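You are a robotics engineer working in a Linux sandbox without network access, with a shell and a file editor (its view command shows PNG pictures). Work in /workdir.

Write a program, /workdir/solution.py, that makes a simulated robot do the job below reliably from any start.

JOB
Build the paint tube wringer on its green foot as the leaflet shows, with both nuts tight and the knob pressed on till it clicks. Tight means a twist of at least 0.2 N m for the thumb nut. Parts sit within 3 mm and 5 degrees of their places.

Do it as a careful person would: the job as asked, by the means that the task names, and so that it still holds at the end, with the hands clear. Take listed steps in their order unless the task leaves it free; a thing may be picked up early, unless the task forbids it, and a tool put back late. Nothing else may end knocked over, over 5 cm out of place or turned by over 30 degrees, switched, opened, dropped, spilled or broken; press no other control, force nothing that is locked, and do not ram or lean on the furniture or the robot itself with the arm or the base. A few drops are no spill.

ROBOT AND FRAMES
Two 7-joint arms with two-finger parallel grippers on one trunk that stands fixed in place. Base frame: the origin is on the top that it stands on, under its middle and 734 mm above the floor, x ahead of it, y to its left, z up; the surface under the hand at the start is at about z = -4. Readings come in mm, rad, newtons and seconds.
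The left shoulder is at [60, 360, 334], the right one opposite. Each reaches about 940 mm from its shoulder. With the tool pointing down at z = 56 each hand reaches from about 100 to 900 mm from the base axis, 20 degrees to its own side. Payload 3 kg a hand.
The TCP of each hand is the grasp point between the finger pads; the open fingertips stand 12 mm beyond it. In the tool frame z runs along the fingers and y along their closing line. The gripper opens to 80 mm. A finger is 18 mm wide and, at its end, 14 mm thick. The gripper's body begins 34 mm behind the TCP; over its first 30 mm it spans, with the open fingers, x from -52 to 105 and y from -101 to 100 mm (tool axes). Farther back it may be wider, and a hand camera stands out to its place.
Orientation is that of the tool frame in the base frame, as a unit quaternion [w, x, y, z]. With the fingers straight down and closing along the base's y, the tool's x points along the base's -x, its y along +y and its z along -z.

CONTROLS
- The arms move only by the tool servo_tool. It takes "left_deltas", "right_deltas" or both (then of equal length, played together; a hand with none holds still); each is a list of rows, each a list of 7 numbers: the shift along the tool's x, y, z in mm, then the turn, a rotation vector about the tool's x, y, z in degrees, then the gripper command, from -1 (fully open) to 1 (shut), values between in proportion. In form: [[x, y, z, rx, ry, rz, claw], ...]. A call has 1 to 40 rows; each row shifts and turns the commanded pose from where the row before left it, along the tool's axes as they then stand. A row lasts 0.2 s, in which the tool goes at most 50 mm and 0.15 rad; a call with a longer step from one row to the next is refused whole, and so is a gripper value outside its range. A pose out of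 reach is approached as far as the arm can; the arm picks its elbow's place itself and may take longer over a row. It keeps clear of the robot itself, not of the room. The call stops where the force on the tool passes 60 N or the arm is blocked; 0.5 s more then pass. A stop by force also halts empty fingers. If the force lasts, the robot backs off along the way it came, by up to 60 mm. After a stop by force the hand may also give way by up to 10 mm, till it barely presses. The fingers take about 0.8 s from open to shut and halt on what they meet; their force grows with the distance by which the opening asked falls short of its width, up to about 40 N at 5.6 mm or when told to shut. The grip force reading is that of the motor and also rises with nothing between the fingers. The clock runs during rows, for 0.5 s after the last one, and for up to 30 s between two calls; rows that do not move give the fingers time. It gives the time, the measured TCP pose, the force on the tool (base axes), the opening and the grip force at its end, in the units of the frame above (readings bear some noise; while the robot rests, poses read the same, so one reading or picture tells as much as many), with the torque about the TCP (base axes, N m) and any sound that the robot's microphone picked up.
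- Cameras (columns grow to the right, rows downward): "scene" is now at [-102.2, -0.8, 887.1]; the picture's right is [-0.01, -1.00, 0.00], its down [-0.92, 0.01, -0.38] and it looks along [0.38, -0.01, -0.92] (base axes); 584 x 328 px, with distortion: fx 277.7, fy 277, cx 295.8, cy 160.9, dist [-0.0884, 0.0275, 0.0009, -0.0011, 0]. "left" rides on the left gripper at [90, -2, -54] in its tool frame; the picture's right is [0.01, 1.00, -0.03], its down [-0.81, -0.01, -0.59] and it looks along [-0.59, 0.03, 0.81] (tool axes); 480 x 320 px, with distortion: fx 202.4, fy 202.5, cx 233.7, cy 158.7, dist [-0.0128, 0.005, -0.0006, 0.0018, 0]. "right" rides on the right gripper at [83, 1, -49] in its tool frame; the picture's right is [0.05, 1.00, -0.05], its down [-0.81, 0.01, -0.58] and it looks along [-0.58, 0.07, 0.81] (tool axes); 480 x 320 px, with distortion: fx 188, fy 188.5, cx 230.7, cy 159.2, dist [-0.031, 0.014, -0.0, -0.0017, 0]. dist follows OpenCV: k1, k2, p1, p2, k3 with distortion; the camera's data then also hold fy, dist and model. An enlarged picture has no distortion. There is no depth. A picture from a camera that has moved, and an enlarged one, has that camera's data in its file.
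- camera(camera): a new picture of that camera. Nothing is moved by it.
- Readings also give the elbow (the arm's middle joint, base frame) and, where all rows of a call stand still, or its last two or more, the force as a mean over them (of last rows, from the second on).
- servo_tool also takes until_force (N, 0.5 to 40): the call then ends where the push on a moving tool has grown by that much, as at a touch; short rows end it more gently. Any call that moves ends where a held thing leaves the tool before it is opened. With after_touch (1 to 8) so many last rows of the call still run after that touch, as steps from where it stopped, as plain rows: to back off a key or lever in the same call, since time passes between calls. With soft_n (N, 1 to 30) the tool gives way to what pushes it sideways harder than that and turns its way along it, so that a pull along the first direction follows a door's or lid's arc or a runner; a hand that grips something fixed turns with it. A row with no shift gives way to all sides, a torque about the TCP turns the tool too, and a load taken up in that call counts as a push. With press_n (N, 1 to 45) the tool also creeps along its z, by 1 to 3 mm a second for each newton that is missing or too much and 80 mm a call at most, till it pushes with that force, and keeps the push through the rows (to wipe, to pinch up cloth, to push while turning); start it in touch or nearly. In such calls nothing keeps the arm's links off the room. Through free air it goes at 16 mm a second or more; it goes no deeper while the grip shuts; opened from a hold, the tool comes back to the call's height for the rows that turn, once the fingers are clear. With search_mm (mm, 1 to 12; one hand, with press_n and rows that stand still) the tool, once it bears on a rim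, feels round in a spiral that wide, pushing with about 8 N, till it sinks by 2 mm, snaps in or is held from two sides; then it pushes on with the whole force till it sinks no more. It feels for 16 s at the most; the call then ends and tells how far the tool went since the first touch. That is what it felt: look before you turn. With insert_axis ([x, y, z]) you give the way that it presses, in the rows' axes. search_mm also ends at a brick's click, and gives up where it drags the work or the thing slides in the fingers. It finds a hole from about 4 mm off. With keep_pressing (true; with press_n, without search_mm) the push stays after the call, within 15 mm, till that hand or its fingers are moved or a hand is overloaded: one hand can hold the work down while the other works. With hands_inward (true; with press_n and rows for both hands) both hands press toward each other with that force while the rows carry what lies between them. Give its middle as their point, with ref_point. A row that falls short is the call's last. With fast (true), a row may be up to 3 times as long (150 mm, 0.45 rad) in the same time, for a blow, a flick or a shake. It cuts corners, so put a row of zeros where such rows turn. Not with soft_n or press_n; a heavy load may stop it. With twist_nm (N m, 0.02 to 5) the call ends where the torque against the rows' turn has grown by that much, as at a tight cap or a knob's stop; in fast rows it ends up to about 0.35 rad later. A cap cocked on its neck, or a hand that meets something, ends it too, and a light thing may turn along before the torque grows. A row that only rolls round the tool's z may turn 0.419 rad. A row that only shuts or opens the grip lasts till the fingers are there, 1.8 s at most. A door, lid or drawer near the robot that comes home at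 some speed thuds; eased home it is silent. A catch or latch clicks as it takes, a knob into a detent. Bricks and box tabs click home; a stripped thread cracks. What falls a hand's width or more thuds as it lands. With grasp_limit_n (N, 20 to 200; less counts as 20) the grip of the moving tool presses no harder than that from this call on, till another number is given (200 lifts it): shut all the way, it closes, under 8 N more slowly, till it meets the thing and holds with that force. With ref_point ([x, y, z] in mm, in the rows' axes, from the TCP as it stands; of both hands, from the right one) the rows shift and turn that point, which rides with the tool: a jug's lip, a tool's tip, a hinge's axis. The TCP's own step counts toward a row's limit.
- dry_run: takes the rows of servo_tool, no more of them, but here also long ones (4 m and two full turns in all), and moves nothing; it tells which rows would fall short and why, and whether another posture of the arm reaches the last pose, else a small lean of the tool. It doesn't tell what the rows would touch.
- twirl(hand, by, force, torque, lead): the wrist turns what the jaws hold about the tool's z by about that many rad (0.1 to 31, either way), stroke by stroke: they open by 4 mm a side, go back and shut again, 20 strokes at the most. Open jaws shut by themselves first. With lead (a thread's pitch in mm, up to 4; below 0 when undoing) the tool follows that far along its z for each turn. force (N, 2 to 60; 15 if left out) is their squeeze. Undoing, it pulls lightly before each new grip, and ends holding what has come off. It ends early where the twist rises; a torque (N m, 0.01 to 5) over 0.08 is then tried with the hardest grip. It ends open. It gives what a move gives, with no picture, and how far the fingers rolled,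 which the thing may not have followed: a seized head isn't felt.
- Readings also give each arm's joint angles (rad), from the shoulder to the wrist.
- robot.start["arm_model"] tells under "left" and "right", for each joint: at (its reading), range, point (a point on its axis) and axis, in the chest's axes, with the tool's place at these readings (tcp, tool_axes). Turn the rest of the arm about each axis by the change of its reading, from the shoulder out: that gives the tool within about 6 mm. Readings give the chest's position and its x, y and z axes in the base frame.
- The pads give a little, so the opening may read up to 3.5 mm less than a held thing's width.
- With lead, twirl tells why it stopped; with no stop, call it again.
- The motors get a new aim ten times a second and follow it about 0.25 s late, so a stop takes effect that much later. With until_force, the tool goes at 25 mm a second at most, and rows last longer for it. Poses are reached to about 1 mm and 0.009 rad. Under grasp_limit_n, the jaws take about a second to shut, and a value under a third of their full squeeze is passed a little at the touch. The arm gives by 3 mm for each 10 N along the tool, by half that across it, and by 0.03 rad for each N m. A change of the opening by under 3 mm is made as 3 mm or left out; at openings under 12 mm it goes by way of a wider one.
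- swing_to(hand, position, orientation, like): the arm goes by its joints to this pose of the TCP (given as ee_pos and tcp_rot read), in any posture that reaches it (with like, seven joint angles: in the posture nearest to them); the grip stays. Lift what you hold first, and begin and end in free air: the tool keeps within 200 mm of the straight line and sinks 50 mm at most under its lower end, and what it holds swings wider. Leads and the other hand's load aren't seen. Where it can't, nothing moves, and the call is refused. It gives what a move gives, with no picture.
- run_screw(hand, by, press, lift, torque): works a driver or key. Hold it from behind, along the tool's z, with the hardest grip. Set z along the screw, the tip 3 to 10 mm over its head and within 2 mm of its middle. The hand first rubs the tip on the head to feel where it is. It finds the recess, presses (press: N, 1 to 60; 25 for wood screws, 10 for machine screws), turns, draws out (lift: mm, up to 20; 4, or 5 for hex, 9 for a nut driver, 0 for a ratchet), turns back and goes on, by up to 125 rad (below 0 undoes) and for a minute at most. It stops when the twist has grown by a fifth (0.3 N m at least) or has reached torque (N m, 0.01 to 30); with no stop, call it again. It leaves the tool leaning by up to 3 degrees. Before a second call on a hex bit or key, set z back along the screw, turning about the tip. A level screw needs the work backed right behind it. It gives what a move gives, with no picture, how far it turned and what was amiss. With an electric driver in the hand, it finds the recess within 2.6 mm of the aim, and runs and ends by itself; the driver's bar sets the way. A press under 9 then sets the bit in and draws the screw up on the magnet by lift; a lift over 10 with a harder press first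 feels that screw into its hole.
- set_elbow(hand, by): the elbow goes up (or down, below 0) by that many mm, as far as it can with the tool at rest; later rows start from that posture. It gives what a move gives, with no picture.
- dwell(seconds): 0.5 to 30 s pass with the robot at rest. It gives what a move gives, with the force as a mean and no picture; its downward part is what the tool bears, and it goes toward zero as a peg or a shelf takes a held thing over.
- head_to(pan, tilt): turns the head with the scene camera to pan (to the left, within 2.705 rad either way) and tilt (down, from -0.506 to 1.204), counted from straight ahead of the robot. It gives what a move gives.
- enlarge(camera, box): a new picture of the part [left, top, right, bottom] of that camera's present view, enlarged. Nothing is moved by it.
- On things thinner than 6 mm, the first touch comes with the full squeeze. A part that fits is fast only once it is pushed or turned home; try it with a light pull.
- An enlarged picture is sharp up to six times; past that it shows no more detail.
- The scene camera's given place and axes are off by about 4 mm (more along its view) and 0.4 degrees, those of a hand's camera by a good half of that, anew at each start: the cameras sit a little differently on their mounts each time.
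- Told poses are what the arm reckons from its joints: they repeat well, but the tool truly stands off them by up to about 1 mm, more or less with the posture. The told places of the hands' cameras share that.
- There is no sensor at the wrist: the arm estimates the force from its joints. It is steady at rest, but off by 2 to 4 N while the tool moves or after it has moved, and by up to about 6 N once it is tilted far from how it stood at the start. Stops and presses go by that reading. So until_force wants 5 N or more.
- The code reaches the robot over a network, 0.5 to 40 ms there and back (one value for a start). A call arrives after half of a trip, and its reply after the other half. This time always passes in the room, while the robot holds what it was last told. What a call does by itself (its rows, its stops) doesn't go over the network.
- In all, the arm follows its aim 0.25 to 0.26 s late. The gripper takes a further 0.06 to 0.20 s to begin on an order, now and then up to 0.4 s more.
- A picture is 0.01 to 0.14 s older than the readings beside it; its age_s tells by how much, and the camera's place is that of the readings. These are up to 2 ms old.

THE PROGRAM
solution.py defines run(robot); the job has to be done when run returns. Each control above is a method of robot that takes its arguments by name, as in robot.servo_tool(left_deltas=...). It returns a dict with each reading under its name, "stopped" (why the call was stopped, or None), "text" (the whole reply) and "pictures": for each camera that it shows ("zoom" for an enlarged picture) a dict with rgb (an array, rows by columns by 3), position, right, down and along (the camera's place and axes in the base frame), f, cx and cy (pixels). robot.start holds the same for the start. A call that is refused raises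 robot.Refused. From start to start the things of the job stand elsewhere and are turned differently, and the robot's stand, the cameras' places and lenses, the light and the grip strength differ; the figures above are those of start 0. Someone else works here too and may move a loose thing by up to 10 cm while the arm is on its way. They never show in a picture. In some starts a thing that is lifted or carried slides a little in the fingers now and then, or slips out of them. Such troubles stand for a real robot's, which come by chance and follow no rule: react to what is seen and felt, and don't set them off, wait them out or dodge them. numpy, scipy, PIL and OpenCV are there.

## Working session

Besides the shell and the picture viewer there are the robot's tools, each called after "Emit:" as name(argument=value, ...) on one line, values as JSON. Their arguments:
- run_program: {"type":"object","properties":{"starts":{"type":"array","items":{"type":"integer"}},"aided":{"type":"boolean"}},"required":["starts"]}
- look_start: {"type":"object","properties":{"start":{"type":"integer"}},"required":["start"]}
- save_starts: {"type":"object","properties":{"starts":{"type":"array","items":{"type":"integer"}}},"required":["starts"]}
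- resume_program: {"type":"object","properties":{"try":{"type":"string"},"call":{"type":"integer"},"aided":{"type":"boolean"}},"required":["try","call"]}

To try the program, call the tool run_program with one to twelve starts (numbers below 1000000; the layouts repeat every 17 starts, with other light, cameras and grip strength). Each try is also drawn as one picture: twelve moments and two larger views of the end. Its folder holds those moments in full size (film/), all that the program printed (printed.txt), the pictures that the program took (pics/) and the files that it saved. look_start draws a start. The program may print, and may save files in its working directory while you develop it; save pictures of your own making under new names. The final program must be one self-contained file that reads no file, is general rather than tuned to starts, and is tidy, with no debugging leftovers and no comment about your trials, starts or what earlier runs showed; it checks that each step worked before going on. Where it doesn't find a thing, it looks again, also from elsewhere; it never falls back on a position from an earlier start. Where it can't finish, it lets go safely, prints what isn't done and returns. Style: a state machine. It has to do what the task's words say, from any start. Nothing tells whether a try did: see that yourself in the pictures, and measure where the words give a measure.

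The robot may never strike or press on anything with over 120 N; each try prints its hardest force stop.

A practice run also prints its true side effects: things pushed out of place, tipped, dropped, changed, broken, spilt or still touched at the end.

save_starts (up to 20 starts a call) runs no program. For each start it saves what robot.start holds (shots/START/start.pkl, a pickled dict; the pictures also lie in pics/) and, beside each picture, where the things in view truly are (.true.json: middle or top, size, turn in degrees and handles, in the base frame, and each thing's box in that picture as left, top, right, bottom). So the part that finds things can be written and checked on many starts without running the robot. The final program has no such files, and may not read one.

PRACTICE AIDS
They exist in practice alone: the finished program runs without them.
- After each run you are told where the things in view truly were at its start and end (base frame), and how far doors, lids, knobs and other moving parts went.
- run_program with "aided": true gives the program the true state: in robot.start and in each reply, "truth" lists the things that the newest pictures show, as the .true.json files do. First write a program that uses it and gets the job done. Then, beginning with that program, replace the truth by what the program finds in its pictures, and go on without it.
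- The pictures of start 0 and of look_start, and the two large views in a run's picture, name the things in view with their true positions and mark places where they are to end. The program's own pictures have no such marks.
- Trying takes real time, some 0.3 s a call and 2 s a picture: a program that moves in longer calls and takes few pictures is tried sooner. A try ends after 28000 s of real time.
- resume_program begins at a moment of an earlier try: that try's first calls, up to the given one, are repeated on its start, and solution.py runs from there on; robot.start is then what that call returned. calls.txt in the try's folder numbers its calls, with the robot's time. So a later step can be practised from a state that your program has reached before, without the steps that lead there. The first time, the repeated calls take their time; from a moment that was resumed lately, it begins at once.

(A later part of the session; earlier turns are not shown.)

Emit:
run_program(starts=[912721,558648,89553,530977,415220,384423,919143,417363,567902,47882,374192,637213])

```text
start 912721: the program ran to its end; ended at 78 s after 70 calls; force stops 0; side effects: none; picture: runs/062_start912721/film.png
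truly, at the start (base frame, mm): brass saddle middle [146.0, 22.0, 12.0], turned 86.0 degrees; brass saddle middle [110.0, 130.0, 12.0], turned 143.0 degrees; spacer block middle [468.0, 67.0, 12.0], turned -144.0 degrees; spacer block middle [231.0, -141.0, 12.0], turned -138.0 degrees; top block middle [425.0, -70.0, 7.0], turned -57.0 degrees; top block middle [160.0, -214.0, 7.0], turned 116.0 degrees; drive roller middle [296.0, 177.0, 18.0], turned 149.0 degrees; top roller middle [353.0, 157.0, 18.0], turned -31.0 degrees; bridge plate middle [339.0, -304.0, 19.0], turned 118.0 degrees; thumb nut middle [328.0, -122.0, 5.0], turned -97.0 degrees; thumb nut middle [519.0, -353.0, 5.0], turned 43.0 degrees; winding knob middle [333.0, -400.0, 25.0], turned -157.0 degrees; leaflet middle [613.0, -17.0, 129.0], turned -94.0 degrees; roller board middle [327.0, 172.0, 3.0], turned -121.0 degrees
truly, at the end (base frame, mm): brass saddle middle [146.0, 22.0, 12.0], turned 86.0 degrees; brass saddle middle [110.0, 130.0, 12.0], turned 143.0 degrees; spacer block middle [468.0, 67.0, 12.0], turned -144.0 degrees; spacer block middle [231.0, -141.0, 12.0], turned -138.0 degrees; top block middle [425.0, -70.0, 7.0], turned -57.0 degrees; top block middle [160.0, -214.0, 7.0], turned 116.0 degrees; drive roller middle [296.0, 177.0, 18.0], turned 149.0 degrees; top roller middle [353.0, 157.0, 18.0], turned -31.0 degrees; bridge plate middle [339.0, -304.0, 19.0], turned 118.0 degrees; thumb nut middle [328.0, -122.0, 5.0], turned -97.0 degrees; thumb nut middle [519.0, -353.0, 5.0], turned 43.0 degrees; winding knob middle [333.0, -400.0, 25.0], turned -157.0 degrees; roller board middle [327.0, 172.0, 3.0], turned -121.0 degrees; leaflet middle [613.0, -17.0,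 129.0], turned -94.0 degrees; bridge board middle [317.0, -336.0, 7.0], turned -74.0 degrees; steel cup middle [341.0, 536.0, 13.0], turned -147.0 degrees
Traceback (most recent call last):
  File "solution.py", line 2509, in run
    try: job.run(state)
         ~~~~~~~^^^^^^^
  File "solution.py", line 1770, in run
    state = state()
  File "solution.py", line 1902, in choose
    direct = self.plan_mounting(later, [thing], its_seat, EASY)
  File "solution.py", line 2202, in plan_mounting
    return best_plan(room, things, self.mounting(seat), self.least_gap(), enough)
  File "solution.py", line 1706, in best_plan
    for grasp in grasps(thing, room.table):
                 ~~~~~~^^^^^^^^^^^^^^^^^^^
  File "solution.py", line 1409, in grasps
    asides = [0, min(leeway, 9), -min(leeway, 9)] + [leeway, -leeway] * (leeway > 15 and has_failed)
                                                    ~~~~~~~~~~~~~~~~~~^~~~~~~~~~~~~~~~~~~~~~~~~~~~~~
TypeError: can't multiply sequence by non-int of type 'numpy.bool'
113s 70 calls; CRASH things, self.mounting(seat), self.least_gap(), enough)
  File "solution.py", line 1706, in best_plan
    for grasp in grasps(thing, room.table):
                 ~~~~~~^^^^^^^^^^^^^^^^^^^
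  File "solution.py", line 1409, in grasps
    asides = [0, min(leeway, 9), -min(leeway, 9)] + [leeway, -leeway] * (leeway > 15 and has_failed)
                                                    ~~~~~~~~~~~~~~~~~~^~~~~~~~~~~~~~~~~~~~~~~~~~~~~~
TypeError: can't multiply sequence by non-int of type 'numpy.bool'

start 558648: the program ran to its end; ended at 89 s after 77 calls; force stops 0; side effects: none; picture: runs/062_start558648/film.png
truly, at the start (base frame, mm): brass saddle middle [179.0, -41.0, 9.0], turned 152.0 degrees; brass saddle middle [395.0, -99.0, 9.0], turned 96.0 degrees; spacer block middle [200.0, 240.0, 9.0], turned 0.0 degrees; spacer block middle [170.0, -216.0, 9.0], turned -30.0 degrees; top block middle [326.0, 319.0, 4.0], turned 103.0 degrees; drive roller middle [308.0, 140.0, 15.0], turned -165.0 degrees; top roller middle [364.0, 167.0, 15.0], turned -165.0 degrees; bridge plate middle [442.0, -290.0, 14.0], turned -112.0 degrees; thumb nut middle [455.0, 23.0, 1.0], turned -132.0 degrees; thumb nut middle [460.0, -45.0, 1.0], turned -144.0 degrees; winding knob middle [369.0, -384.0, 23.0], turned -22.0 degrees; leaflet middle [622.0, 14.0, 135.0], turned -87.0 degrees; roller board middle [333.0, 159.0, -2.0], turned -75.0 degrees; bridge board middle [400.0, -313.0, 1.0], turned -112.0 degrees
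truly, at the end (base frame, mm): brass saddle middle [179.0, -41.0, 9.0], turned 152.0 degrees; brass saddle middle [395.0, -99.0, 9.0], turned 96.0 degrees; spacer block middle [200.0, 240.0, 9.0], turned 0.0 degrees; spacer block middle [170.0, -216.0, 9.0], turned -30.0 degrees; top block middle [326.0, 319.0, 4.0], turned 103.0 degrees; top block middle [182.0, -392.0, 4.0], turned 38.0 degrees; drive roller middle [308.0, 140.0, 15.0], turned -165.0 degrees; top roller middle [364.0, 167.0, 15.0], turned -165.0 degrees; bridge plate middle [442.0, -290.0, 14.0], turned -112.0 degrees; thumb nut middle [455.0, 23.0, 1.0], turned -132.0 degrees; thumb nut middle [460.0, -45.0, 1.0], turned -144.0 degrees; winding knob middle [369.0, -384.0, 23.0], turned -22.0 degrees; bridge board middle [400.0, -313.0, 1.0], turned -112.0 degrees; head rail middle [375.0, 542.0, -1.0], turned 5.0 degrees
Traceback (most recent call last):
  File "solution.py", line 2509, in run
    try: job.run(state)
         ~~~~~~~^^^^^^^
  File "solution.py", line 1770, in run
    state = state()
  File "solution.py", line 1902, in choose
    direct = self.plan_mounting(later, [thing], its_seat, EASY)
  File "solution.py", line 2202, in plan_mounting
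    return best_plan(room, things, self.mounting(seat), self.least_gap(), enough)
  File "solution.py", line 1706, in best_plan
    for grasp in grasps(thing, room.table):
                 ~~~~~~^^^^^^^^^^^^^^^^^^^
  File "solution.py", line 1409, in grasps
    asides = [0, min(leeway, 9), -min(leeway, 9)] + [leeway, -leeway] * (leeway > 15 and has_failed)
                                                    ~~~~~~~~~~~~~~~~~~^~~~~~~~~~~~~~~~~~~~~~~~~~~~~~
TypeError: can't multiply sequence by non-int of type 'numpy.bool'
130s 77 calls; CRASH things, self.mounting(seat), self.least_gap(), enough)
  File "solution.py", line 1706, in best_plan
    for grasp in grasps(thing, room.table):
                 ~~~~~~^^^^^^^^^^^^^^^^^^^
  File "solution.py", line 1409, in grasps
    asides = [0, min(leeway, 9), -min(leeway, 9)] + [leeway, -leeway] * (leeway > 15 and has_failed)
                                                    ~~~~~~~~~~~~~~~~~~^~~~~~~~~~~~~~~~~~~~~~~~~~~~~~
TypeError: can't multiply sequence by non-int of type 'numpy.bool'

start 89553: the program ran to its end; ended at 65 s after 61 calls; force stops 0; side effects: none; picture: runs/062_start89553/film.png
truly, at the start (base frame, mm): brass saddle middle [129.0, 168.0, 9.0], turned -120.0 degrees; brass saddle middle [216.0, 4.0, 9.0], turned -92.0 degrees; spacer block middle [197.0, 429.0, 9.0], turned 141.0 degrees; spacer block middle [280.0, -263.0, 9.0], turned -132.0 degrees; top block middle [382.0, 220.0, 4.0], turned 37.0 degrees; top block middle [270.0, 45.0, 4.0], turned -87.0 degrees; drive roller middle [328.0, -105.0, 15.0], turned 166.0 degrees; top roller middle [387.0, -107.0, 15.0], turned -14.0 degrees; bridge plate middle [330.0, 469.0, 16.0], turned 78.0 degrees; thumb nut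 middle [126.0, -152.0, 1.0], turned 44.0 degrees; thumb nut middle [132.0, -90.0, 1.0], turned 157.0 degrees; winding knob middle [306.0, 366.0, 23.0], turned -178.0 degrees; leaflet middle [525.0, 208.0, 126.0], turned -90.0 degrees; roller board middle [359.0, -100.0, -1.0], turned -104.0 degrees
truly, at the end (base frame, mm): brass saddle middle [129.0, 168.0, 9.0], turned -120.0 degrees; brass saddle middle [216.0, 4.0, 9.0], turned -92.0 degrees; spacer block middle [280.0, -263.0, 9.0], turned -132.0 degrees; top block middle [382.0, 220.0, 4.0], turned 37.0 degrees; top block middle [270.0, 45.0, 4.0], turned -87.0 degrees; drive roller middle [328.0, -105.0, 15.0], turned 166.0 degrees; top roller middle [387.0, -107.0, 15.0], turned -14.0 degrees; bridge plate middle [330.0, 469.0, 16.0], turned 78.0 degrees; thumb nut middle [126.0, -152.0, 1.0], turned 44.0 degrees; thumb nut middle [132.0, -90.0, 1.0], turned 157.0 degrees; winding knob middle [306.0, 366.0, 23.0], turned -178.0 degrees; bridge board middle [304.0, 440.0, 2.0], turned -89.0 degrees; steel cup middle [197.0, 650.0, 9.0], turned -127.0 degrees; steel cup middle [185.0, 796.0, 9.0], turned -86.0 degrees; leaflet middle [525.0, 208.0, 126.0], turned -90.0 degrees; ledge middle [260.0, 912.0, 9.0], turned -89.0 degrees
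Traceback (most recent call last):
  File "solution.py", line 2509, in run
    try: job.run(state)
         ~~~~~~~^^^^^^^
  File "solution.py", line 1770, in run
    state = state()
  File "solution.py", line 1902, in choose
    direct = self.plan_mounting(later, [thing], its_seat, EASY)
  File "solution.py", line 2202, in plan_mounting
    return best_plan(room, things, self.mounting(seat), self.least_gap(), enough)
  File "solution.py", line 1706, in best_plan
    for grasp in grasps(thing, room.table):
                 ~~~~~~^^^^^^^^^^^^^^^^^^^
  File "solution.py", line 1409, in grasps
    asides = [0, min(leeway, 9), -min(leeway, 9)] + [leeway, -leeway] * (leeway > 15 and has_failed)
                                                    ~~~~~~~~~~~~~~~~~~^~~~~~~~~~~~~~~~~~~~~~~~~~~~~~
TypeError: can't multiply sequence by non-int of type 'numpy.bool'
117s 61 calls; CRASH things, self.mounting(seat), self.least_gap(), enough)
  File "solution.py", line 1706, in best_plan
    for grasp in grasps(thing, room.table):
                 ~~~~~~^^^^^^^^^^^^^^^^^^^
  File "solution.py", line 1409, in grasps
    asides = [0, min(leeway, 9), -min(leeway, 9)] + [leeway, -leeway] * (leeway > 15 and has_failed)
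                                                    ~~~~~~~~~~~~~~~~~~^~~~~~~~~~~~~~~~~~~~~~~~~~~~~~
TypeError: can't multiply sequence by non-int of type 'numpy.bool'

start 530977: the program ran to its end; ended at 56 s after 57 calls; force stops 0; side effects: none; picture: runs/062_start530977/film.png
truly, at the start (base frame, mm): brass saddle middle [164.0, -117.0, 15.0], turned -120.0 degrees; brass saddle middle [211.0, 73.0, 15.0], turned -32.0 degrees; spacer block middle [324.0, 316.0, 15.0], turned 64.0 degrees; spacer block middle [246.0, -4.0, 15.0], turned 75.0 degrees; top block middle [322.0, 263.0, 10.0], turned -88.0 degrees; top block middle [170.0, 15.0, 10.0], turned 174.0 degrees; drive roller middle [420.0, 241.0, 21.0], turned -7.0 degrees; top roller middle [486.0, 244.0, 21.0], turned -7.0 degrees; bridge plate middle [380.0, -269.0, 22.0], turned -111.0 degrees; thumb nut middle [390.0, -108.0, 7.0], turned 30.0 degrees; thumb nut middle [481.0, 112.0, 7.0], turned 28.0 degrees; winding knob middle [393.0, -375.0, 29.0], turned 28.0 degrees; leaflet middle [622.0, -25.0, 125.0], turned -96.0 degrees; roller board middle [454.0, 248.0, 5.0], turned -97.0 degrees; bridge board middle [356.0, -304.0, 9.0], turned -62.0 degrees
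truly, at the end (base frame, mm): brass saddle middle [164.0, -117.0, 15.0], turned -120.0 degrees; brass saddle middle [211.0, 73.0, 15.0], turned -32.0 degrees; spacer block middle [324.0, 316.0, 15.0], turned 64.0 degrees; spacer block middle [246.0, -4.0, 15.0], turned 75.0 degrees; top block middle [322.0, 263.0, 10.0], turned -88.0 degrees; top block middle [170.0, 15.0, 10.0], turned 174.0 degrees; drive roller middle [420.0, 241.0, 21.0], turned -7.0 degrees; top roller middle [486.0, 244.0, 21.0], turned -7.0 degrees; bridge plate middle [380.0, -269.0, 22.0], turned -111.0 degrees; thumb nut middle [390.0, -108.0, 7.0], turned 30.0 degrees; thumb nut middle [481.0, 112.0, 7.0], turned 28.0 degrees; winding knob middle [393.0, -375.0, 29.0], turned 28.0 degrees; leaflet middle [622.0, -25.0, 125.0], turned -96.0 degrees; bridge board middle [356.0, -304.0, 9.0], turned -62.0 degrees; roller board middle [454.0, 248.0, 5.0], turned -97.0 degrees; steel cup middle [357.0, 605.0, 15.0], turned -103.0 degrees
Traceback (most recent call last):
  File "solution.py", line 2509, in run
    try: job.run(state)
         ~~~~~~~^^^^^^^
  File "solution.py", line 1770, in run
    state = state()
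  File "solution.py", line 1902, in choose
    direct = self.plan_mounting(later, [thing], its_seat, EASY)
  File "solution.py", line 2202, in plan_mounting
    return best_plan(room, things, self.mounting(seat), self.least_gap(), enough)
  File "solution.py", line 1706, in best_plan
    for grasp in grasps(thing, room.table):
                 ~~~~~~^^^^^^^^^^^^^^^^^^^
  File "solution.py", line 1409, in grasps
    asides = [0, min(leeway, 9), -min(leeway, 9)] + [leeway, -leeway] * (leeway > 15 and has_failed)
                                                    ~~~~~~~~~~~~~~~~~~^~~~~~~~~~~~~~~~~~~~~~~~~~~~~~
TypeError: can't multiply sequence by non-int of type 'numpy.bool'
111s 57 calls; CRASH things, self.mounting(seat), self.least_gap(), enough)
  File "solution.py", line 1706, in best_plan
    for grasp in grasps(thing, room.table):
                 ~~~~~~^^^^^^^^^^^^^^^^^^^
  File "solution.py", line 1409, in grasps
    asides = [0, min(leeway, 9), -min(leeway, 9)] + [leeway, -leeway] * (leeway > 15 and has_failed)
                                                    ~~~~~~~~~~~~~~~~~~^~~~~~~~~~~~~~~~~~~~~~~~~~~~~~
TypeError: can't multiply sequence by non-int of type 'numpy.bool'

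start 415220: the program ran to its end; ended at 66 s after 59 calls; force stops 0; side effects: none; picture: runs/062_start415220/film.png
truly, at the start (base frame, mm): brass saddle middle [212.0, -73.0, 10.0], turned 101.0 degrees; brass saddle middle [97.0, -122.0, 10.0], turned -167.0 degrees; spacer block middle [63.0, 151.0, 10.0], turned -39.0 degrees; spacer block middle [228.0, -350.0, 10.0], turned -48.0 degrees; top block middle [415.0, 120.0, 5.0], turned -117.0 degrees; top block middle [156.0, -163.0, 5.0], turned 23.0 degrees; drive roller middle [449.0, -269.0, 17.0], turned 23.0 degrees; top roller middle [398.0, -304.0, 17.0], turned -157.0 degrees; bridge plate middle [288.0, 165.0, 17.0], turned 97.0 degrees; thumb nut middle [347.0, -325.0, 2.0], turned -36.0 degrees; thumb nut middle [471.0, -38.0, 2.0], turned -133.0 degrees; winding knob middle [302.0, 256.0, 23.0], turned 4.0 degrees; leaflet middle [611.0, 11.0, 122.0], turned -85.0 degrees; roller board middle [426.0, -291.0, 1.0], turned 113.0 degrees
truly, at the end (base frame, mm): brass saddle middle [212.0, -73.0, 10.0], turned 101.0 degrees; brass saddle middle [97.0, -122.0, 10.0], turned -167.0 degrees; spacer block middle [63.0, 151.0, 10.0], turned -39.0 degrees; spacer block middle [228.0, -350.0, 10.0], turned -48.0 degrees; top block middle [415.0, 120.0, 5.0], turned -117.0 degrees; top block middle [156.0, -163.0, 5.0], turned 23.0 degrees; drive roller middle [449.0, -269.0, 17.0], turned 23.0 degrees; top roller middle [398.0, -304.0, 17.0], turned -157.0 degrees; bridge plate middle [288.0, 165.0, 17.0], turned 97.0 degrees; thumb nut middle [347.0, -325.0, 2.0], turned -36.0 degrees; thumb nut middle [471.0, -38.0, 2.0], turned -133.0 degrees; winding knob middle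 [302.0, 256.0, 23.0], turned 4.0 degrees; ledge middle [290.0, 686.0, 11.0], turned -68.0 degrees
Traceback (most recent call last):
  File "solution.py", line 2509, in run
    try: job.run(state)
         ~~~~~~~^^^^^^^
  File "solution.py", line 1770, in run
    state = state()
  File "solution.py", line 1902, in choose
    direct = self.plan_mounting(later, [thing], its_seat, EASY)
  File "solution.py", line 2202, in plan_mounting
    return best_plan(room, things, self.mounting(seat), self.least_gap(), enough)
  File "solution.py", line 1706, in best_plan
    for grasp in grasps(thing, room.table):
                 ~~~~~~^^^^^^^^^^^^^^^^^^^
  File "solution.py", line 1409, in grasps
    asides = [0, min(leeway, 9), -min(leeway, 9)] + [leeway, -leeway] * (leeway > 15 and has_failed)
                                                    ~~~~~~~~~~~~~~~~~~^~~~~~~~~~~~~~~~~~~~~~~~~~~~~~
TypeError: can't multiply sequence by non-int of type 'numpy.bool'
125s 59 calls; CRASH things, self.mounting(seat), self.least_gap(), enough)
  File "solution.py", line 1706, in best_plan
    for grasp in grasps(thing, room.table):
                 ~~~~~~^^^^^^^^^^^^^^^^^^^
  File "solution.py", line 1409, in grasps
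    asides = [0, min(leeway, 9), -min(leeway, 9)] + [leeway, -leeway] * (leeway > 15 and has_failed)
                                                    ~~~~~~~~~~~~~~~~~~^~~~~~~~~~~~~~~~~~~~~~~~~~~~~~
TypeError: can't multiply sequence by non-int of type 'numpy.bool'

start 384423: the program ran to its end; ended at 86 s after 68 calls; force stops 0; side effects: none; picture: runs/062_start384423/film.png
truly, at the start (base frame, mm): brass saddle middle [269.0, -284.0, 4.0], turned 151.0 degrees; brass saddle middle [180.0, -293.0, 4.0], turned -136.0 degrees; spacer block middle [389.0, -296.0, 4.0], turned 30.0 degrees; spacer block middle [380.0, -529.0, 4.0], turned 86.0 degrees; top block middle [196.0, -456.0, -1.0], turned 131.0 degrees; top block middle [38.0, -749.0, -1.0], turned -100.0 degrees; drive roller middle [318.0, -148.0, 11.0], turned 25.0 degrees; top roller middle [365.0, -113.0, 11.0], turned 25.0 degrees; bridge plate middle [320.0, -706.0, 11.0], turned -71.0 degrees; thumb nut middle [304.0, -353.0, -3.0], turned 107.0 degrees; thumb nut middle [448.0, -695.0, -3.0], turned 22.0 degrees; winding knob middle [321.0, -815.0, 17.0], turned 123.0 degrees; bridge board middle [305.0, -751.0, -1.0], turned -71.0 degrees; head rail middle [420.0, 43.0, -4.0], turned -29.0 degrees; roller board middle [340.0, -126.0, -4.0], turned -65.0 degrees
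truly, at the end (base frame, mm): brass saddle middle [269.0, -284.0, 4.0], turned 151.0 degrees; brass saddle middle [180.0, -293.0, 4.0], turned -136.0 degrees; spacer block middle [389.0, -296.0, 4.0], turned 30.0 degrees; spacer block middle [380.0, -529.0, 4.0], turned 86.0 degrees; top block middle [196.0, -456.0, -1.0], turned 131.0 degrees; top block middle [38.0, -749.0, -1.0], turned -100.0 degrees; drive roller middle [318.0, -148.0, 11.0], turned 25.0 degrees; top roller middle [365.0, -113.0, 11.0], turned 25.0 degrees; bridge plate middle [320.0, -706.0, 11.0], turned -71.0 degrees; thumb nut middle [304.0, -353.0, -3.0], turned 107.0 degrees; thumb nut middle [448.0, -695.0, -3.0], turned 22.0 degrees; winding knob middle [321.0, -815.0, 17.0], turned 123.0 degrees; bridge board middle [305.0, -751.0, -1.0], turned -71.0 degrees; leaflet middle [592.0, -469.0, 118.0], turned -93.0 degrees; easel base middle [379.0, 524.0, 7.0], turned -93.0 degrees
Traceback (most recent call last):
  File "solution.py", line 2509, in run
    try: job.run(state)
         ~~~~~~~^^^^^^^
  File "solution.py", line 1770, in run
    state = state()
  File "solution.py", line 1902, in choose
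    direct = self.plan_mounting(later, [thing], its_seat, EASY)
  File "solution.py", line 2202, in plan_mounting
    return best_plan(room, things, self.mounting(seat), self.least_gap(), enough)
  File "solution.py", line 1706, in best_plan
    for grasp in grasps(thing, room.table):
                 ~~~~~~^^^^^^^^^^^^^^^^^^^
  File "solution.py", line 1409, in grasps
    asides = [0, min(leeway, 9), -min(leeway, 9)] + [leeway, -leeway] * (leeway > 15 and has_failed)
                                                    ~~~~~~~~~~~~~~~~~~^~~~~~~~~~~~~~~~~~~~~~~~~~~~~~
TypeError: can't multiply sequence by non-int of type 'numpy.bool'
134s 68 calls; CRASH things, self.mounting(seat), self.least_gap(), enough)
  File "solution.py", line 1706, in best_plan
    for grasp in grasps(thing, room.table):
                 ~~~~~~^^^^^^^^^^^^^^^^^^^
  File "solution.py", line 1409, in grasps
    asides = [0, min(leeway, 9), -min(leeway, 9)] + [leeway, -leeway] * (leeway > 15 and has_failed)
                                                    ~~~~~~~~~~~~~~~~~~^~~~~~~~~~~~~~~~~~~~~~~~~~~~~~
TypeError: can't multiply sequence by non-int of type 'numpy.bool'

start 919143: the program ran to its end; ended at 52 s after 52 calls; force stops 0; side effects: none; picture: runs/062_start919143/film.png
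truly, at the start (base frame, mm): brass saddle middle [257.0, 127.0, 8.0], turned -128.0 degrees; brass saddle middle [194.0, -19.0, 8.0], turned 144.0 degrees; spacer block middle [493.0, 444.0, 8.0], turned -73.0 degrees; spacer block middle [470.0, 124.0, 8.0], turned 144.0 degrees; top block middle [526.0, 342.0, 3.0], turned 139.0 degrees; top block middle [363.0, 6.0, 3.0], turned 78.0 degrees; drive roller middle [380.0, 272.0, 15.0], turned -10.0 degrees; top roller middle [447.0, 272.0, 15.0], turned 170.0 degrees; bridge plate middle [413.0, -130.0, 14.0], turned -87.0 degrees; thumb nut middle [108.0, -210.0, 0.0], turned 144.0 degrees; thumb nut middle [302.0, -318.0, 0.0], turned 13.0 degrees; winding knob middle [405.0, -234.0, 21.0], turned -179.0 degrees; leaflet middle [637.0, 73.0, 120.0], turned -97.0 degrees; roller board middle [415.0, 278.0, -2.0], turned -100.0 degrees; bridge board middle [406.0, -153.0, 1.0], turned -91.0 degrees; head rail middle [485.0, 599.0, -2.0], turned -34.0 degrees
truly, at the end (base frame, mm): brass saddle middle [257.0, 127.0, 8.0], turned -128.0 degrees; brass saddle middle [194.0, -19.0, 8.0], turned 144.0 degrees; spacer block middle [493.0, 444.0, 8.0], turned -73.0 degrees; spacer block middle [470.0, 124.0, 8.0], turned 144.0 degrees; top block middle [526.0, 342.0, 3.0], turned 139.0 degrees; top block middle [363.0, 6.0, 3.0], turned 78.0 degrees; drive roller middle [380.0, 272.0, 15.0], turned -10.0 degrees; top roller middle [447.0, 272.0, 15.0], turned 170.0 degrees; bridge plate middle [413.0, -130.0, 14.0], turned -87.0 degrees; thumb nut middle [108.0, -210.0, 0.0], turned 144.0 degrees; thumb nut middle [302.0, -318.0, 0.0], turned 13.0 degrees; winding knob middle [405.0, -234.0, 21.0], turned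 -179.0 degrees; steel cup middle [321.0, 664.0, 7.0], turned -111.0 degrees
Traceback (most recent call last):
  File "solution.py", line 2509, in run
    try: job.run(state)
         ~~~~~~~^^^^^^^
  File "solution.py", line 1770, in run
    state = state()
  File "solution.py", line 1902, in choose
    direct = self.plan_mounting(later, [thing], its_seat, EASY)
  File "solution.py", line 2202, in plan_mounting
    return best_plan(room, things, self.mounting(seat), self.least_gap(), enough)
  File "solution.py", line 1706, in best_plan
    for grasp in grasps(thing, room.table):
                 ~~~~~~^^^^^^^^^^^^^^^^^^^
  File "solution.py", line 1409, in grasps
    asides = [0, min(leeway, 9), -min(leeway, 9)] + [leeway, -leeway] * (leeway > 15 and has_failed)
                                                    ~~~~~~~~~~~~~~~~~~^~~~~~~~~~~~~~~~~~~~~~~~~~~~~~
TypeError: can't multiply sequence by non-int of type 'numpy.bool'
103s 52 calls; CRASH things, self.mounting(seat), self.least_gap(), enough)
  File "solution.py", line 1706, in best_plan
    for grasp in grasps(thing, room.table):
                 ~~~~~~^^^^^^^^^^^^^^^^^^^
  File "solution.py", line 1409, in grasps
    asides = [0, min(leeway, 9), -min(leeway, 9)] + [leeway, -leeway] * (leeway > 15 and has_failed)
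                                                    ~~~~~~~~~~~~~~~~~~^~~~~~~~~~~~~~~~~~~~~~~~~~~~~~
TypeError: can't multiply sequence by non-int of type 'numpy.bool'

start 417363: the program ran to its end; ended at 58 s after 60 calls; force stops 0; side effects: none; picture: runs/062_start417363/film.png
truly, at the start (base frame, mm): brass saddle middle [160.0, 145.0, 8.0], turned 17.0 degrees; brass saddle middle [427.0, 22.0, 8.0], turned -58.0 degrees; spacer block middle [233.0, 282.0, 8.0], turned 38.0 degrees; spacer block middle [136.0, -202.0, 8.0], turned -113.0 degrees; top block middle [281.0, 229.0, 2.0], turned -88.0 degrees; top block middle [206.0, 108.0, 2.0], turned 16.0 degrees; drive roller middle [351.0, 392.0, 15.0], turned 158.0 degrees; top roller middle [415.0, 380.0, 15.0], turned 158.0 degrees; bridge plate middle [388.0, -160.0, 13.0], turned -118.0 degrees; thumb nut middle [164.0, 27.0, -1.0], turned 99.0 degrees; thumb nut middle [548.0, -244.0, -1.0], turned 100.0 degrees; winding knob middle [317.0, -238.0, 21.0], turned 152.0 degrees; leaflet middle [601.0, 141.0, 130.0], turned -88.0 degrees; roller board middle [385.0, 392.0, -3.0], turned -112.0 degrees; bridge board middle [347.0, -176.0, 0.0], turned -118.0 degrees
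truly, at the end (base frame, mm): brass saddle middle [160.0, 145.0, 8.0], turned 17.0 degrees; brass saddle middle [427.0, 22.0, 8.0], turned -58.0 degrees; spacer block middle [233.0, 282.0, 8.0], turned 38.0 degrees; spacer block middle [136.0, -202.0, 8.0], turned -113.0 degrees; top block middle [281.0, 229.0, 2.0], turned -88.0 degrees; top block middle [206.0, 108.0, 2.0], turned 16.0 degrees; drive roller middle [351.0, 392.0, 15.0], turned 158.0 degrees; top roller middle [415.0, 380.0, 15.0], turned 158.0 degrees; bridge plate middle [388.0, -160.0, 13.0], turned -118.0 degrees; thumb nut middle [164.0, 27.0, -1.0], turned 99.0 degrees; thumb nut middle [548.0, -244.0, -1.0], turned 100.0 degrees; winding knob middle [317.0, -238.0, 21.0], turned 152.0 degrees; leaflet middle [601.0, 141.0, 130.0], turned -88.0 degrees; roller board middle [385.0, 392.0, -3.0], turned -112.0 degrees; bridge board middle [347.0, -176.0, 0.0], turned -118.0 degrees
Traceback (most recent call last):
  File "solution.py", line 2509, in run
    try: job.run(state)
         ~~~~~~~^^^^^^^
  File "solution.py", line 1770, in run
    state = state()
  File "solution.py", line 1902, in choose
    direct = self.plan_mounting(later, [thing], its_seat, EASY)
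  File "solution.py", line 2202, in plan_mounting
    return best_plan(room, things, self.mounting(seat), self.least_gap(), enough)
  File "solution.py", line 1706, in best_plan
    for grasp in grasps(thing, room.table):
                 ~~~~~~^^^^^^^^^^^^^^^^^^^
  File "solution.py", line 1409, in grasps
    asides = [0, min(leeway, 9), -min(leeway, 9)] + [leeway, -leeway] * (leeway > 15 and has_failed)
                                                    ~~~~~~~~~~~~~~~~~~^~~~~~~~~~~~~~~~~~~~~~~~~~~~~~
TypeError: can't multiply sequence by non-int of type 'numpy.bool'
101s 60 calls; CRASH things, self.mounting(seat), self.least_gap(), enough)
  File "solution.py", line 1706, in best_plan
    for grasp in grasps(thing, room.table):
                 ~~~~~~^^^^^^^^^^^^^^^^^^^
  File "solution.py", line 1409, in grasps
    asides = [0, min(leeway, 9), -min(leeway, 9)] + [leeway, -leeway] * (leeway > 15 and has_failed)
                                                    ~~~~~~~~~~~~~~~~~~^~~~~~~~~~~~~~~~~~~~~~~~~~~~~~
TypeError: can't multiply sequence by non-int of type 'numpy.bool'

start 567902: the program ran to its end; ended at 51 s after 52 calls; force stops 0; side effects: none; picture: runs/062_start567902/film.png
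truly, at the start (base frame, mm): brass saddle middle [399.0, -136.0, 11.0], turned -42.0 degrees; brass saddle middle [80.0, 152.0, 11.0], turned 47.0 degrees; spacer block middle [303.0, 283.0, 11.0], turned 25.0 degrees; spacer block middle [251.0, -183.0, 11.0], turned -107.0 degrees; top block middle [287.0, 101.0, 6.0], turned 166.0 degrees; top block middle [422.0, -2.0, 6.0], turned 58.0 degrees; drive roller middle [386.0, 268.0, 17.0], turned 153.0 degrees; top roller middle [449.0, 251.0, 17.0], turned -27.0 degrees; bridge plate middle [432.0, -255.0, 18.0], turned -89.0 degrees; thumb nut middle [127.0, -212.0, 3.0], turned -162.0 degrees; thumb nut middle [270.0, -281.0, 3.0], turned -48.0 degrees; winding knob middle [401.0, -366.0, 24.0], turned 29.0 degrees; leaflet middle [616.0, 30.0, 129.0], turned -91.0 degrees; bridge board middle [402.0, -292.0, 5.0], turned -89.0 degrees
truly, at the end (base frame, mm): brass saddle middle [399.0, -136.0, 11.0], turned -42.0 degrees; brass saddle middle [80.0, 152.0, 11.0], turned 47.0 degrees; spacer block middle [303.0, 283.0, 11.0], turned 25.0 degrees; spacer block middle [251.0, -183.0, 11.0], turned -107.0 degrees; top block middle [287.0, 101.0, 6.0], turned 166.0 degrees; top block middle [422.0, -2.0, 6.0], turned 58.0 degrees; drive roller middle [386.0, 268.0, 17.0], turned 153.0 degrees; top roller middle [449.0, 251.0, 17.0], turned -27.0 degrees; bridge plate middle [432.0, -255.0, 18.0], turned -89.0 degrees; thumb nut middle [127.0, -212.0, 3.0], turned -162.0 degrees; thumb nut middle [270.0, -281.0, 3.0], turned -48.0 degrees; winding knob middle [401.0, -366.0, 24.0], turned 29.0 degrees; steel cup middle [315.0, 528.0, 11.0], turned -86.0 degrees; steel cup middle [351.0, 643.0, 11.0], turned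 -60.0 degrees
Traceback (most recent call last):
  File "solution.py", line 2509, in run
    try: job.run(state)
         ~~~~~~~^^^^^^^
  File "solution.py", line 1770, in run
    state = state()
  File "solution.py", line 1902, in choose
    direct = self.plan_mounting(later, [thing], its_seat, EASY)
  File "solution.py", line 2202, in plan_mounting
    return best_plan(room, things, self.mounting(seat), self.least_gap(), enough)
  File "solution.py", line 1706, in best_plan
    for grasp in grasps(thing, room.table):
                 ~~~~~~^^^^^^^^^^^^^^^^^^^
  File "solution.py", line 1409, in grasps
    asides = [0, min(leeway, 9), -min(leeway, 9)] + [leeway, -leeway] * (leeway > 15 and has_failed)
                                                    ~~~~~~~~~~~~~~~~~~^~~~~~~~~~~~~~~~~~~~~~~~~~~~~~
TypeError: can't multiply sequence by non-int of type 'numpy.bool'
99s 52 calls; CRASH things, self.mounting(seat), self.least_gap(), enough)
  File "solution.py", line 1706, in best_plan
    for grasp in grasps(thing, room.table):
                 ~~~~~~^^^^^^^^^^^^^^^^^^^
  File "solution.py", line 1409, in grasps
    asides = [0, min(leeway, 9), -min(leeway, 9)] + [leeway, -leeway] * (leeway > 15 and has_failed)
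                                                    ~~~~~~~~~~~~~~~~~~^~~~~~~~~~~~~~~~~~~~~~~~~~~~~~
TypeError: can't multiply sequence by non-int of type 'numpy.bool'

start 47882: the program ran to its end; ended at 57 s after 54 calls; force stops 0; side effects: none; picture: runs/062_start47882/film.png
truly, at the start (base frame, mm): brass saddle middle [441.0, 42.0, 10.0], turned 47.0 degrees; brass saddle middle [216.0, 57.0, 10.0], turned -147.0 degrees; spacer block middle [182.0, 11.0, 10.0], turned 121.0 degrees; spacer block middle [152.0, -113.0, 10.0], turned 60.0 degrees; top block middle [290.0, 302.0, 5.0], turned 38.0 degrees; top block middle [231.0, -55.0, 5.0], turned 108.0 degrees; drive roller middle [387.0, 177.0, 17.0], turned -173.0 degrees; top roller middle [443.0, 196.0, 17.0], turned 7.0 degrees; bridge plate middle [320.0, -301.0, 17.0], turned -52.0 degrees; thumb nut middle [263.0, -148.0, 2.0], turned 68.0 degrees; thumb nut middle [447.0, -24.0, 2.0], turned -26.0 degrees; winding knob middle [361.0, -402.0, 23.0], turned 61.0 degrees; leaflet middle [610.0, -22.0, 119.0], turned -89.0 degrees; roller board middle [414.0, 192.0, 1.0], turned -83.0 degrees; bridge board middle [319.0, -345.0, 4.0], turned -52.0 degrees
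truly, at the end (base frame, mm): brass saddle middle [441.0, 42.0, 10.0], turned 47.0 degrees; brass saddle middle [216.0, 57.0, 10.0], turned -147.0 degrees; spacer block middle [182.0, 11.0, 10.0], turned 121.0 degrees; spacer block middle [152.0, -113.0, 10.0], turned 60.0 degrees; top block middle [290.0, 302.0, 5.0], turned 38.0 degrees; top block middle [231.0, -55.0, 5.0], turned 108.0 degrees; drive roller middle [387.0, 177.0, 17.0], turned -173.0 degrees; top roller middle [443.0, 196.0, 17.0], turned 7.0 degrees; bridge plate middle [320.0, -301.0, 17.0], turned -52.0 degrees; thumb nut middle [263.0, -148.0, 2.0], turned 68.0 degrees; thumb nut middle [447.0, -24.0, 2.0], turned -26.0 degrees; winding knob middle [361.0, -402.0, 23.0], turned 61.0 degrees
Traceback (most recent call last):
  File "solution.py", line 2509, in run
    try: job.run(state)
         ~~~~~~~^^^^^^^
  File "solution.py", line 1770, in run
    state = state()
  File "solution.py", line 1902, in choose
    direct = self.plan_mounting(later, [thing], its_seat, EASY)
  File "solution.py", line 2202, in plan_mounting
    return best_plan(room, things, self.mounting(seat), self.least_gap(), enough)
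  File "solution.py", line 1706, in best_plan
    for grasp in grasps(thing, room.table):
                 ~~~~~~^^^^^^^^^^^^^^^^^^^
  File "solution.py", line 1409, in grasps
    asides = [0, min(leeway, 9), -min(leeway, 9)] + [leeway, -leeway] * (leeway > 15 and has_failed)
                                                    ~~~~~~~~~~~~~~~~~~^~~~~~~~~~~~~~~~~~~~~~~~~~~~~~
TypeError: can't multiply sequence by non-int of type 'numpy.bool'
101s 54 calls; CRASH things, self.mounting(seat), self.least_gap(), enough)
  File "solution.py", line 1706, in best_plan
    for grasp in grasps(thing, room.table):
                 ~~~~~~^^^^^^^^^^^^^^^^^^^
  File "solution.py", line 1409, in grasps
    asides = [0, min(leeway, 9), -min(leeway, 9)] + [leeway, -leeway] * (leeway > 15 and has_failed)
                                                    ~~~~~~~~~~~~~~~~~~^~~~~~~~~~~~~~~~~~~~~~~~~~~~~~
TypeError: can't multiply sequence by non-int of type 'numpy.bool'

start 374192: the program ran to its end; ended at 56 s after 56 calls; force stops 0; side effects: none; picture: runs/062_start374192/film.png
truly, at the start (base frame, mm): brass saddle middle [104.0, 215.0, 14.0], turned 115.0 degrees; brass saddle middle [193.0, 181.0, 14.0], turned -10.0 degrees; spacer block middle [167.0, -87.0, 14.0], turned 11.0 degrees; spacer block middle [300.0, 188.0, 14.0], turned -35.0 degrees; top block middle [413.0, -31.0, 9.0], turned -49.0 degrees; top block middle [498.0, -273.0, 9.0], turned -118.0 degrees; drive roller middle [301.0, 305.0, 21.0], turned -1.0 degrees; top roller middle [364.0, 332.0, 21.0], turned 3.0 degrees; bridge plate middle [347.0, -212.0, 21.0], turned 76.0 degrees; thumb nut middle [212.0, 50.0, 6.0], turned -1.0 degrees; thumb nut middle [99.0, -227.0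, 6.0], turned 113.0 degrees; winding knob middle [324.0, -315.0, 27.0], turned 141.0 degrees; leaflet middle [574.0, 83.0, 136.0], turned -87.0 degrees; head rail middle [449.0, 599.0, 5.0], turned -28.0 degrees; steel cup middle [269.0, 584.0, 13.0], turned -129.0 degrees; roller board middle [331.0, 331.0, 5.0], turned -87.0 degrees
truly, at the end (base frame, mm): brass saddle middle [104.0, 215.0, 14.0], turned 115.0 degrees; brass saddle middle [193.0, 181.0, 14.0], turned -10.0 degrees; spacer block middle [167.0, -87.0, 14.0], turned 11.0 degrees; spacer block middle [300.0, 188.0, 14.0], turned -35.0 degrees; top block middle [413.0, -31.0, 9.0], turned -49.0 degrees; top block middle [498.0, -273.0, 9.0], turned -118.0 degrees; drive roller middle [301.0, 305.0, 21.0], turned -1.0 degrees; top roller middle [364.0, 332.0, 21.0], turned 3.0 degrees; bridge plate middle [347.0, -212.0, 21.0], turned 76.0 degrees; thumb nut middle [212.0, 50.0, 6.0], turned -1.0 degrees; thumb nut middle [99.0, -227.0, 6.0], turned 113.0 degrees; winding knob middle [324.0, -315.0, 27.0], turned 141.0 degrees; steel cup middle [269.0, 584.0, 13.0], turned -129.0 degrees; steel cup middle [244.0, 678.0, 13.0], turned -131.0 degrees
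Traceback (most recent call last):
  File "solution.py", line 2509, in run
    try: job.run(state)
         ~~~~~~~^^^^^^^
  File "solution.py", line 1770, in run
    state = state()
  File "solution.py", line 1902, in choose
    direct = self.plan_mounting(later, [thing], its_seat, EASY)
  File "solution.py", line 2202, in plan_mounting
    return best_plan(room, things, self.mounting(seat), self.least_gap(), enough)
  File "solution.py", line 1706, in best_plan
    for grasp in grasps(thing, room.table):
                 ~~~~~~^^^^^^^^^^^^^^^^^^^
  File "solution.py", line 1409, in grasps
    asides = [0, min(leeway, 9), -min(leeway, 9)] + [leeway, -leeway] * (leeway > 15 and has_failed)
                                                    ~~~~~~~~~~~~~~~~~~^~~~~~~~~~~~~~~~~~~~~~~~~~~~~~
TypeError: can't multiply sequence by non-int of type 'numpy.bool'
85s 56 calls; CRASH things, self.mounting(seat), self.least_gap(), enough)
  File "solution.py", line 1706, in best_plan
    for grasp in grasps(thing, room.table):
                 ~~~~~~^^^^^^^^^^^^^^^^^^^
  File "solution.py", line 1409, in grasps
    asides = [0, min(leeway, 9), -min(leeway, 9)] + [leeway, -leeway] * (leeway > 15 and has_failed)
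                                                    ~~~~~~~~~~~~~~~~~~^~~~~~~~~~~~~~~~~~~~~~~~~~~~~~
TypeError: can't multiply sequence by non-int of type 'numpy.bool'

start 637213: the program ran to its end; ended at 76 s after 63 calls; force stops 0; side effects: none; picture: runs/062_start637213/film.png
truly, at the start (base frame, mm): brass saddle middle [269.0, -284.0, 4.0], turned 151.0 degrees; brass saddle middle [180.0, -293.0, 4.0], turned -136.0 degrees; spacer block middle [389.0, -296.0, 4.0], turned 30.0 degrees; spacer block middle [380.0, -529.0, 4.0], turned 86.0 degrees; top block middle [196.0, -456.0, -1.0], turned 131.0 degrees; top block middle [38.0, -749.0, -1.0], turned -100.0 degrees; drive roller middle [318.0, -148.0, 11.0], turned 25.0 degrees; top roller middle [365.0, -113.0, 11.0], turned 25.0 degrees; bridge plate middle [320.0, -706.0, 11.0], turned -71.0 degrees; thumb nut middle [304.0, -353.0, -3.0], turned 107.0 degrees; thumb nut middle [448.0, -695.0, -3.0], turned 22.0 degrees; winding knob middle [321.0, -815.0, 17.0], turned 123.0 degrees; bridge board middle [305.0, -751.0, -1.0], turned -71.0 degrees; head rail middle [420.0, 43.0, -4.0], turned -29.0 degrees
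truly, at the end (base frame, mm): brass saddle middle [269.0, -284.0, 4.0], turned 151.0 degrees; brass saddle middle [180.0, -293.0, 4.0], turned -136.0 degrees; spacer block middle [389.0, -296.0, 4.0], turned 30.0 degrees; spacer block middle [380.0, -529.0, 4.0], turned 86.0 degrees; top block middle [196.0, -456.0, -1.0], turned 131.0 degrees; top block middle [38.0, -749.0, -1.0], turned -100.0 degrees; drive roller middle [318.0, -148.0, 11.0], turned 25.0 degrees; top roller middle [365.0, -113.0, 11.0], turned 25.0 degrees; bridge plate middle [320.0, -706.0, 11.0], turned -71.0 degrees; thumb nut middle [304.0, -353.0, -3.0], turned 107.0 degrees; thumb nut middle [448.0, -695.0, -3.0], turned 22.0 degrees; winding knob middle [321.0, -815.0, 17.0], turned 123.0 degrees; bridge board middle [305.0, -751.0, -1.0], turned -71.0 degrees; leaflet middle [592.0, -469.0, 118.0], turned -93.0 degrees; easel base middle [379.0, 524.0, 7.0], turned -93.0 degrees
Traceback (most recent call last):
  File "solution.py", line 2509, in run
    try: job.run(state)
         ~~~~~~~^^^^^^^
  File "solution.py", line 1770, in run
    state = state()
  File "solution.py", line 1902, in choose
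    direct = self.plan_mounting(later, [thing], its_seat, EASY)
  File "solution.py", line 2202, in plan_mounting
    return best_plan(room, things, self.mounting(seat), self.least_gap(), enough)
  File "solution.py", line 1706, in best_plan
    for grasp in grasps(thing, room.table):
                 ~~~~~~^^^^^^^^^^^^^^^^^^^
  File "solution.py", line 1409, in grasps
    asides = [0, min(leeway, 9), -min(leeway, 9)] + [leeway, -leeway] * (leeway > 15 and has_failed)
                                                    ~~~~~~~~~~~~~~~~~~^~~~~~~~~~~~~~~~~~~~~~~~~~~~~~
TypeError: can't multiply sequence by non-int of type 'numpy.bool'
137s 63 calls; CRASH things, self.mounting(seat), self.least_gap(), enough)
  File "solution.py", line 1706, in best_plan
    for grasp in grasps(thing, room.table):
                 ~~~~~~^^^^^^^^^^^^^^^^^^^
  File "solution.py", line 1409, in grasps
    asides = [0, min(leeway, 9), -min(leeway, 9)] + [leeway, -leeway] * (leeway > 15 and has_failed)
                                                    ~~~~~~~~~~~~~~~~~~^~~~~~~~~~~~~~~~~~~~~~~~~~~~~~
TypeError: can't multiply sequence by non-int of type 'numpy.bool'
```

```bash
cd /workdir; diff -r src src_060; grep -n "asides" -B25 -A30 src/i_plan.py | sed -n 1,120p
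```

```text
diff -r src/i_plan.py src_060/i_plan.py
58,62c58
<     """The ways to take the thing as it lies.
< 
<     A thin, free one may be taken askew, for the jaws turn it straight. A long one may be taken nearer to an end,
<     once other grasps have failed.
<     """
---
>     """The ways to take the thing as it lies. A thin, free one may be taken askew, for the jaws turn it straight."""
76c72
<     room_below, has_failed = thing.bottom(thing.pose) - table, len(thing.failed_grasps) > 1
---
>     room_below = thing.bottom(thing.pose) - table
83,84c79
<         leeway = 0.45 * (half @ np.abs(axes @ ahead) if not kind.is_round else half[2 - upright])
<         asides = [0, min(leeway, 9), -min(leeway, 9)] + [leeway, -leeway] * (leeway > 15 and has_failed)
---
>         leeway = min(0.45 * (half @ np.abs(axes @ ahead) if not kind.is_round else half[2 - upright]), 9)
87c82
<         for aside, skew in itertools.product(asides, skews):
---
>         for aside, skew in itertools.product((0, leeway, -leeway), skews):
383c378
<             failures = sum(1 + 4 * (angle_between(pose, failed) < 25 * DEG and distance(pose, failed) < 22)
---
>             failures = sum(1 + 4 * (angle_between(pose, failed) < 25 * DEG)
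59-
60-    A thin, free one may be taken askew, for the jaws turn it straight. A long one may be taken nearer to an end,
61-    once other grasps have failed.
62-    """
63-    kind, axes, half = thing.kind, thing.pose[:3, :3].T, thing.half
64-    upright = 2 if kind.is_round else int(np.abs(axes[:, 2]).argmax())
65-    up = axes[upright] * np.sign(axes[upright, 2])
66-    if not kind.is_round:
67-        closings = [(float(half[k] < 20), axes[k], half[k]) for k in range(3) if k != upright and half[k] < 33]
68-    elif up[2] > 0.7:
69-        closings = [(0.0, math.cos(a) * axes[0] + math.sin(a) * axes[1], half[0]) for a in np.arange(6) * 30 * DEG]
70-    else:
71-        level = unit(np.cross(axes[2], Z))
72-        upright, up = 0, np.cross(level, axes[2])
73-        closings = [(4 * abs(a), math.cos(a) * level + math.sin(a) * up, half[0]) for a in (0, -15 * DEG, 15 * DEG)]
74-    middle = apply(thing.pose, (0, 0, kind.grip_z * thing.scale))
75-    top = half[upright] - (middle - thing.place) @ up
76-    room_below, has_failed = thing.bottom(thing.pose) - table, len(thing.failed_grasps) > 1
77-    floor = top - 2 * half[upright] + 1.8 - (kind.overhang if room_below > 14 else min(room_below, 0))
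78-    for (cost, closing, across), sign, lean in itertools.product(closings, (1, -1), LEANS):
79-        ahead = unit(np.cross(up, sign * closing))
80-        tip = 8.8 * (math.cos(lean) + 0.8 * abs(math.sin(lean))) + (across + 19) * abs(closing @ up)
81-        square = frame(np.transpose([ahead, sign * closing, np.cross(ahead, sign * closing)]),
82-                       middle + up * max(0.0, top - kind.grip_depth * thing.scale, floor + tip))
83-        leeway = 0.45 * (half @ np.abs(axes @ ahead) if not kind.is_round else half[2 - upright])
84:        asides = [0, min(leeway, 9), -min(leeway, 9)] + [leeway, -leeway] * (leeway > 15 and has_failed)
85-        lean_cost = 2.5 * abs(lean) + 1.5 * (lean < GRAZING_LEAN)
86-        skews = np.array([0, 20, -20, 40, -40]) * DEG if across < 8 and thing.way is None else [0]
87:        for aside, skew in itertools.product(asides, skews):
88-            before, after = (inverse(square @ shift(x=aside) @ turn(angle * Z) @ turn(lean * Y) @ shift(z=-PAD_MIDDLE))
89-                             @ thing.pose for angle in (skew, 0))
90-            yield Grasp(before, after, (2 * across + 18 * abs(math.sin(skew)) + JAW_PLAY) / math.cos(skew), 2 * across,
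91-                        cost + lean_cost + 3 * abs(aside) / half.max() + 6 * abs(skew))
92-
93-
94-class Planner:
95-    """Finds postures and paths for one hand and the thing that it deals with, while the other hand is parked."""
96-
97-    def __init__(self, room, hand, thing=None, least_gap=0.3):
98-        self.room, self.hand, self.arm, self.thing, self.least_gap = room, hand, hand.arm, thing, least_gap
99-        self.solids = room.solids(thing) + room.other(hand).solids(room.other(hand).parked, 26)
100-
101-    def tool_gap(self, poses, opening):
102-        """The gripper's least gap at these poses. Its fingers may come close to the table, its body may not."""
103-        fingers, body = self.hand.skin(round(opening), 6)
104-        points = np.array([apply(pose, np.vstack([fingers, body])) for pose in poses])
105-        heights = points[..., 2] - self.room.table
106-        over_table = -1.0 if heights.min() < -1 else 0.4 * heights[:, len(fingers):].min()
107-        return over_table if over_table < 0 else min(over_table, gaps(points, self.solids, far=25).min())
108-
109-    def arm_gaps(self, postures):
110-        """For each posture, the arm's gaps to the scene, the table, the rear, itself and the barred postures."""
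111-        links = self.arm.balls(postures)
112-        outer, inner = links[:, 7:], links[:, :10]
113-        body = np.concatenate([links[:, 15:], moved_balls(self.arm.tool(postures), GRIPPER_BALLS)], 1)
114-        apart = np.linalg.norm(body[:, :, None, :3] - inner[:, None, :, :3], axis=3)
115-        unlike = np.abs(postures[:, None] - np.reshape(self.hand.barred, (-1, 7))).max(2).min(1, initial=1)
116-        return np.column_stack([gaps(outer[..., :3], self.solids, outer[..., 3]),
117-                                (outer[..., 2] - outer[..., 3]).min(1) - self.room.table - 10,
```

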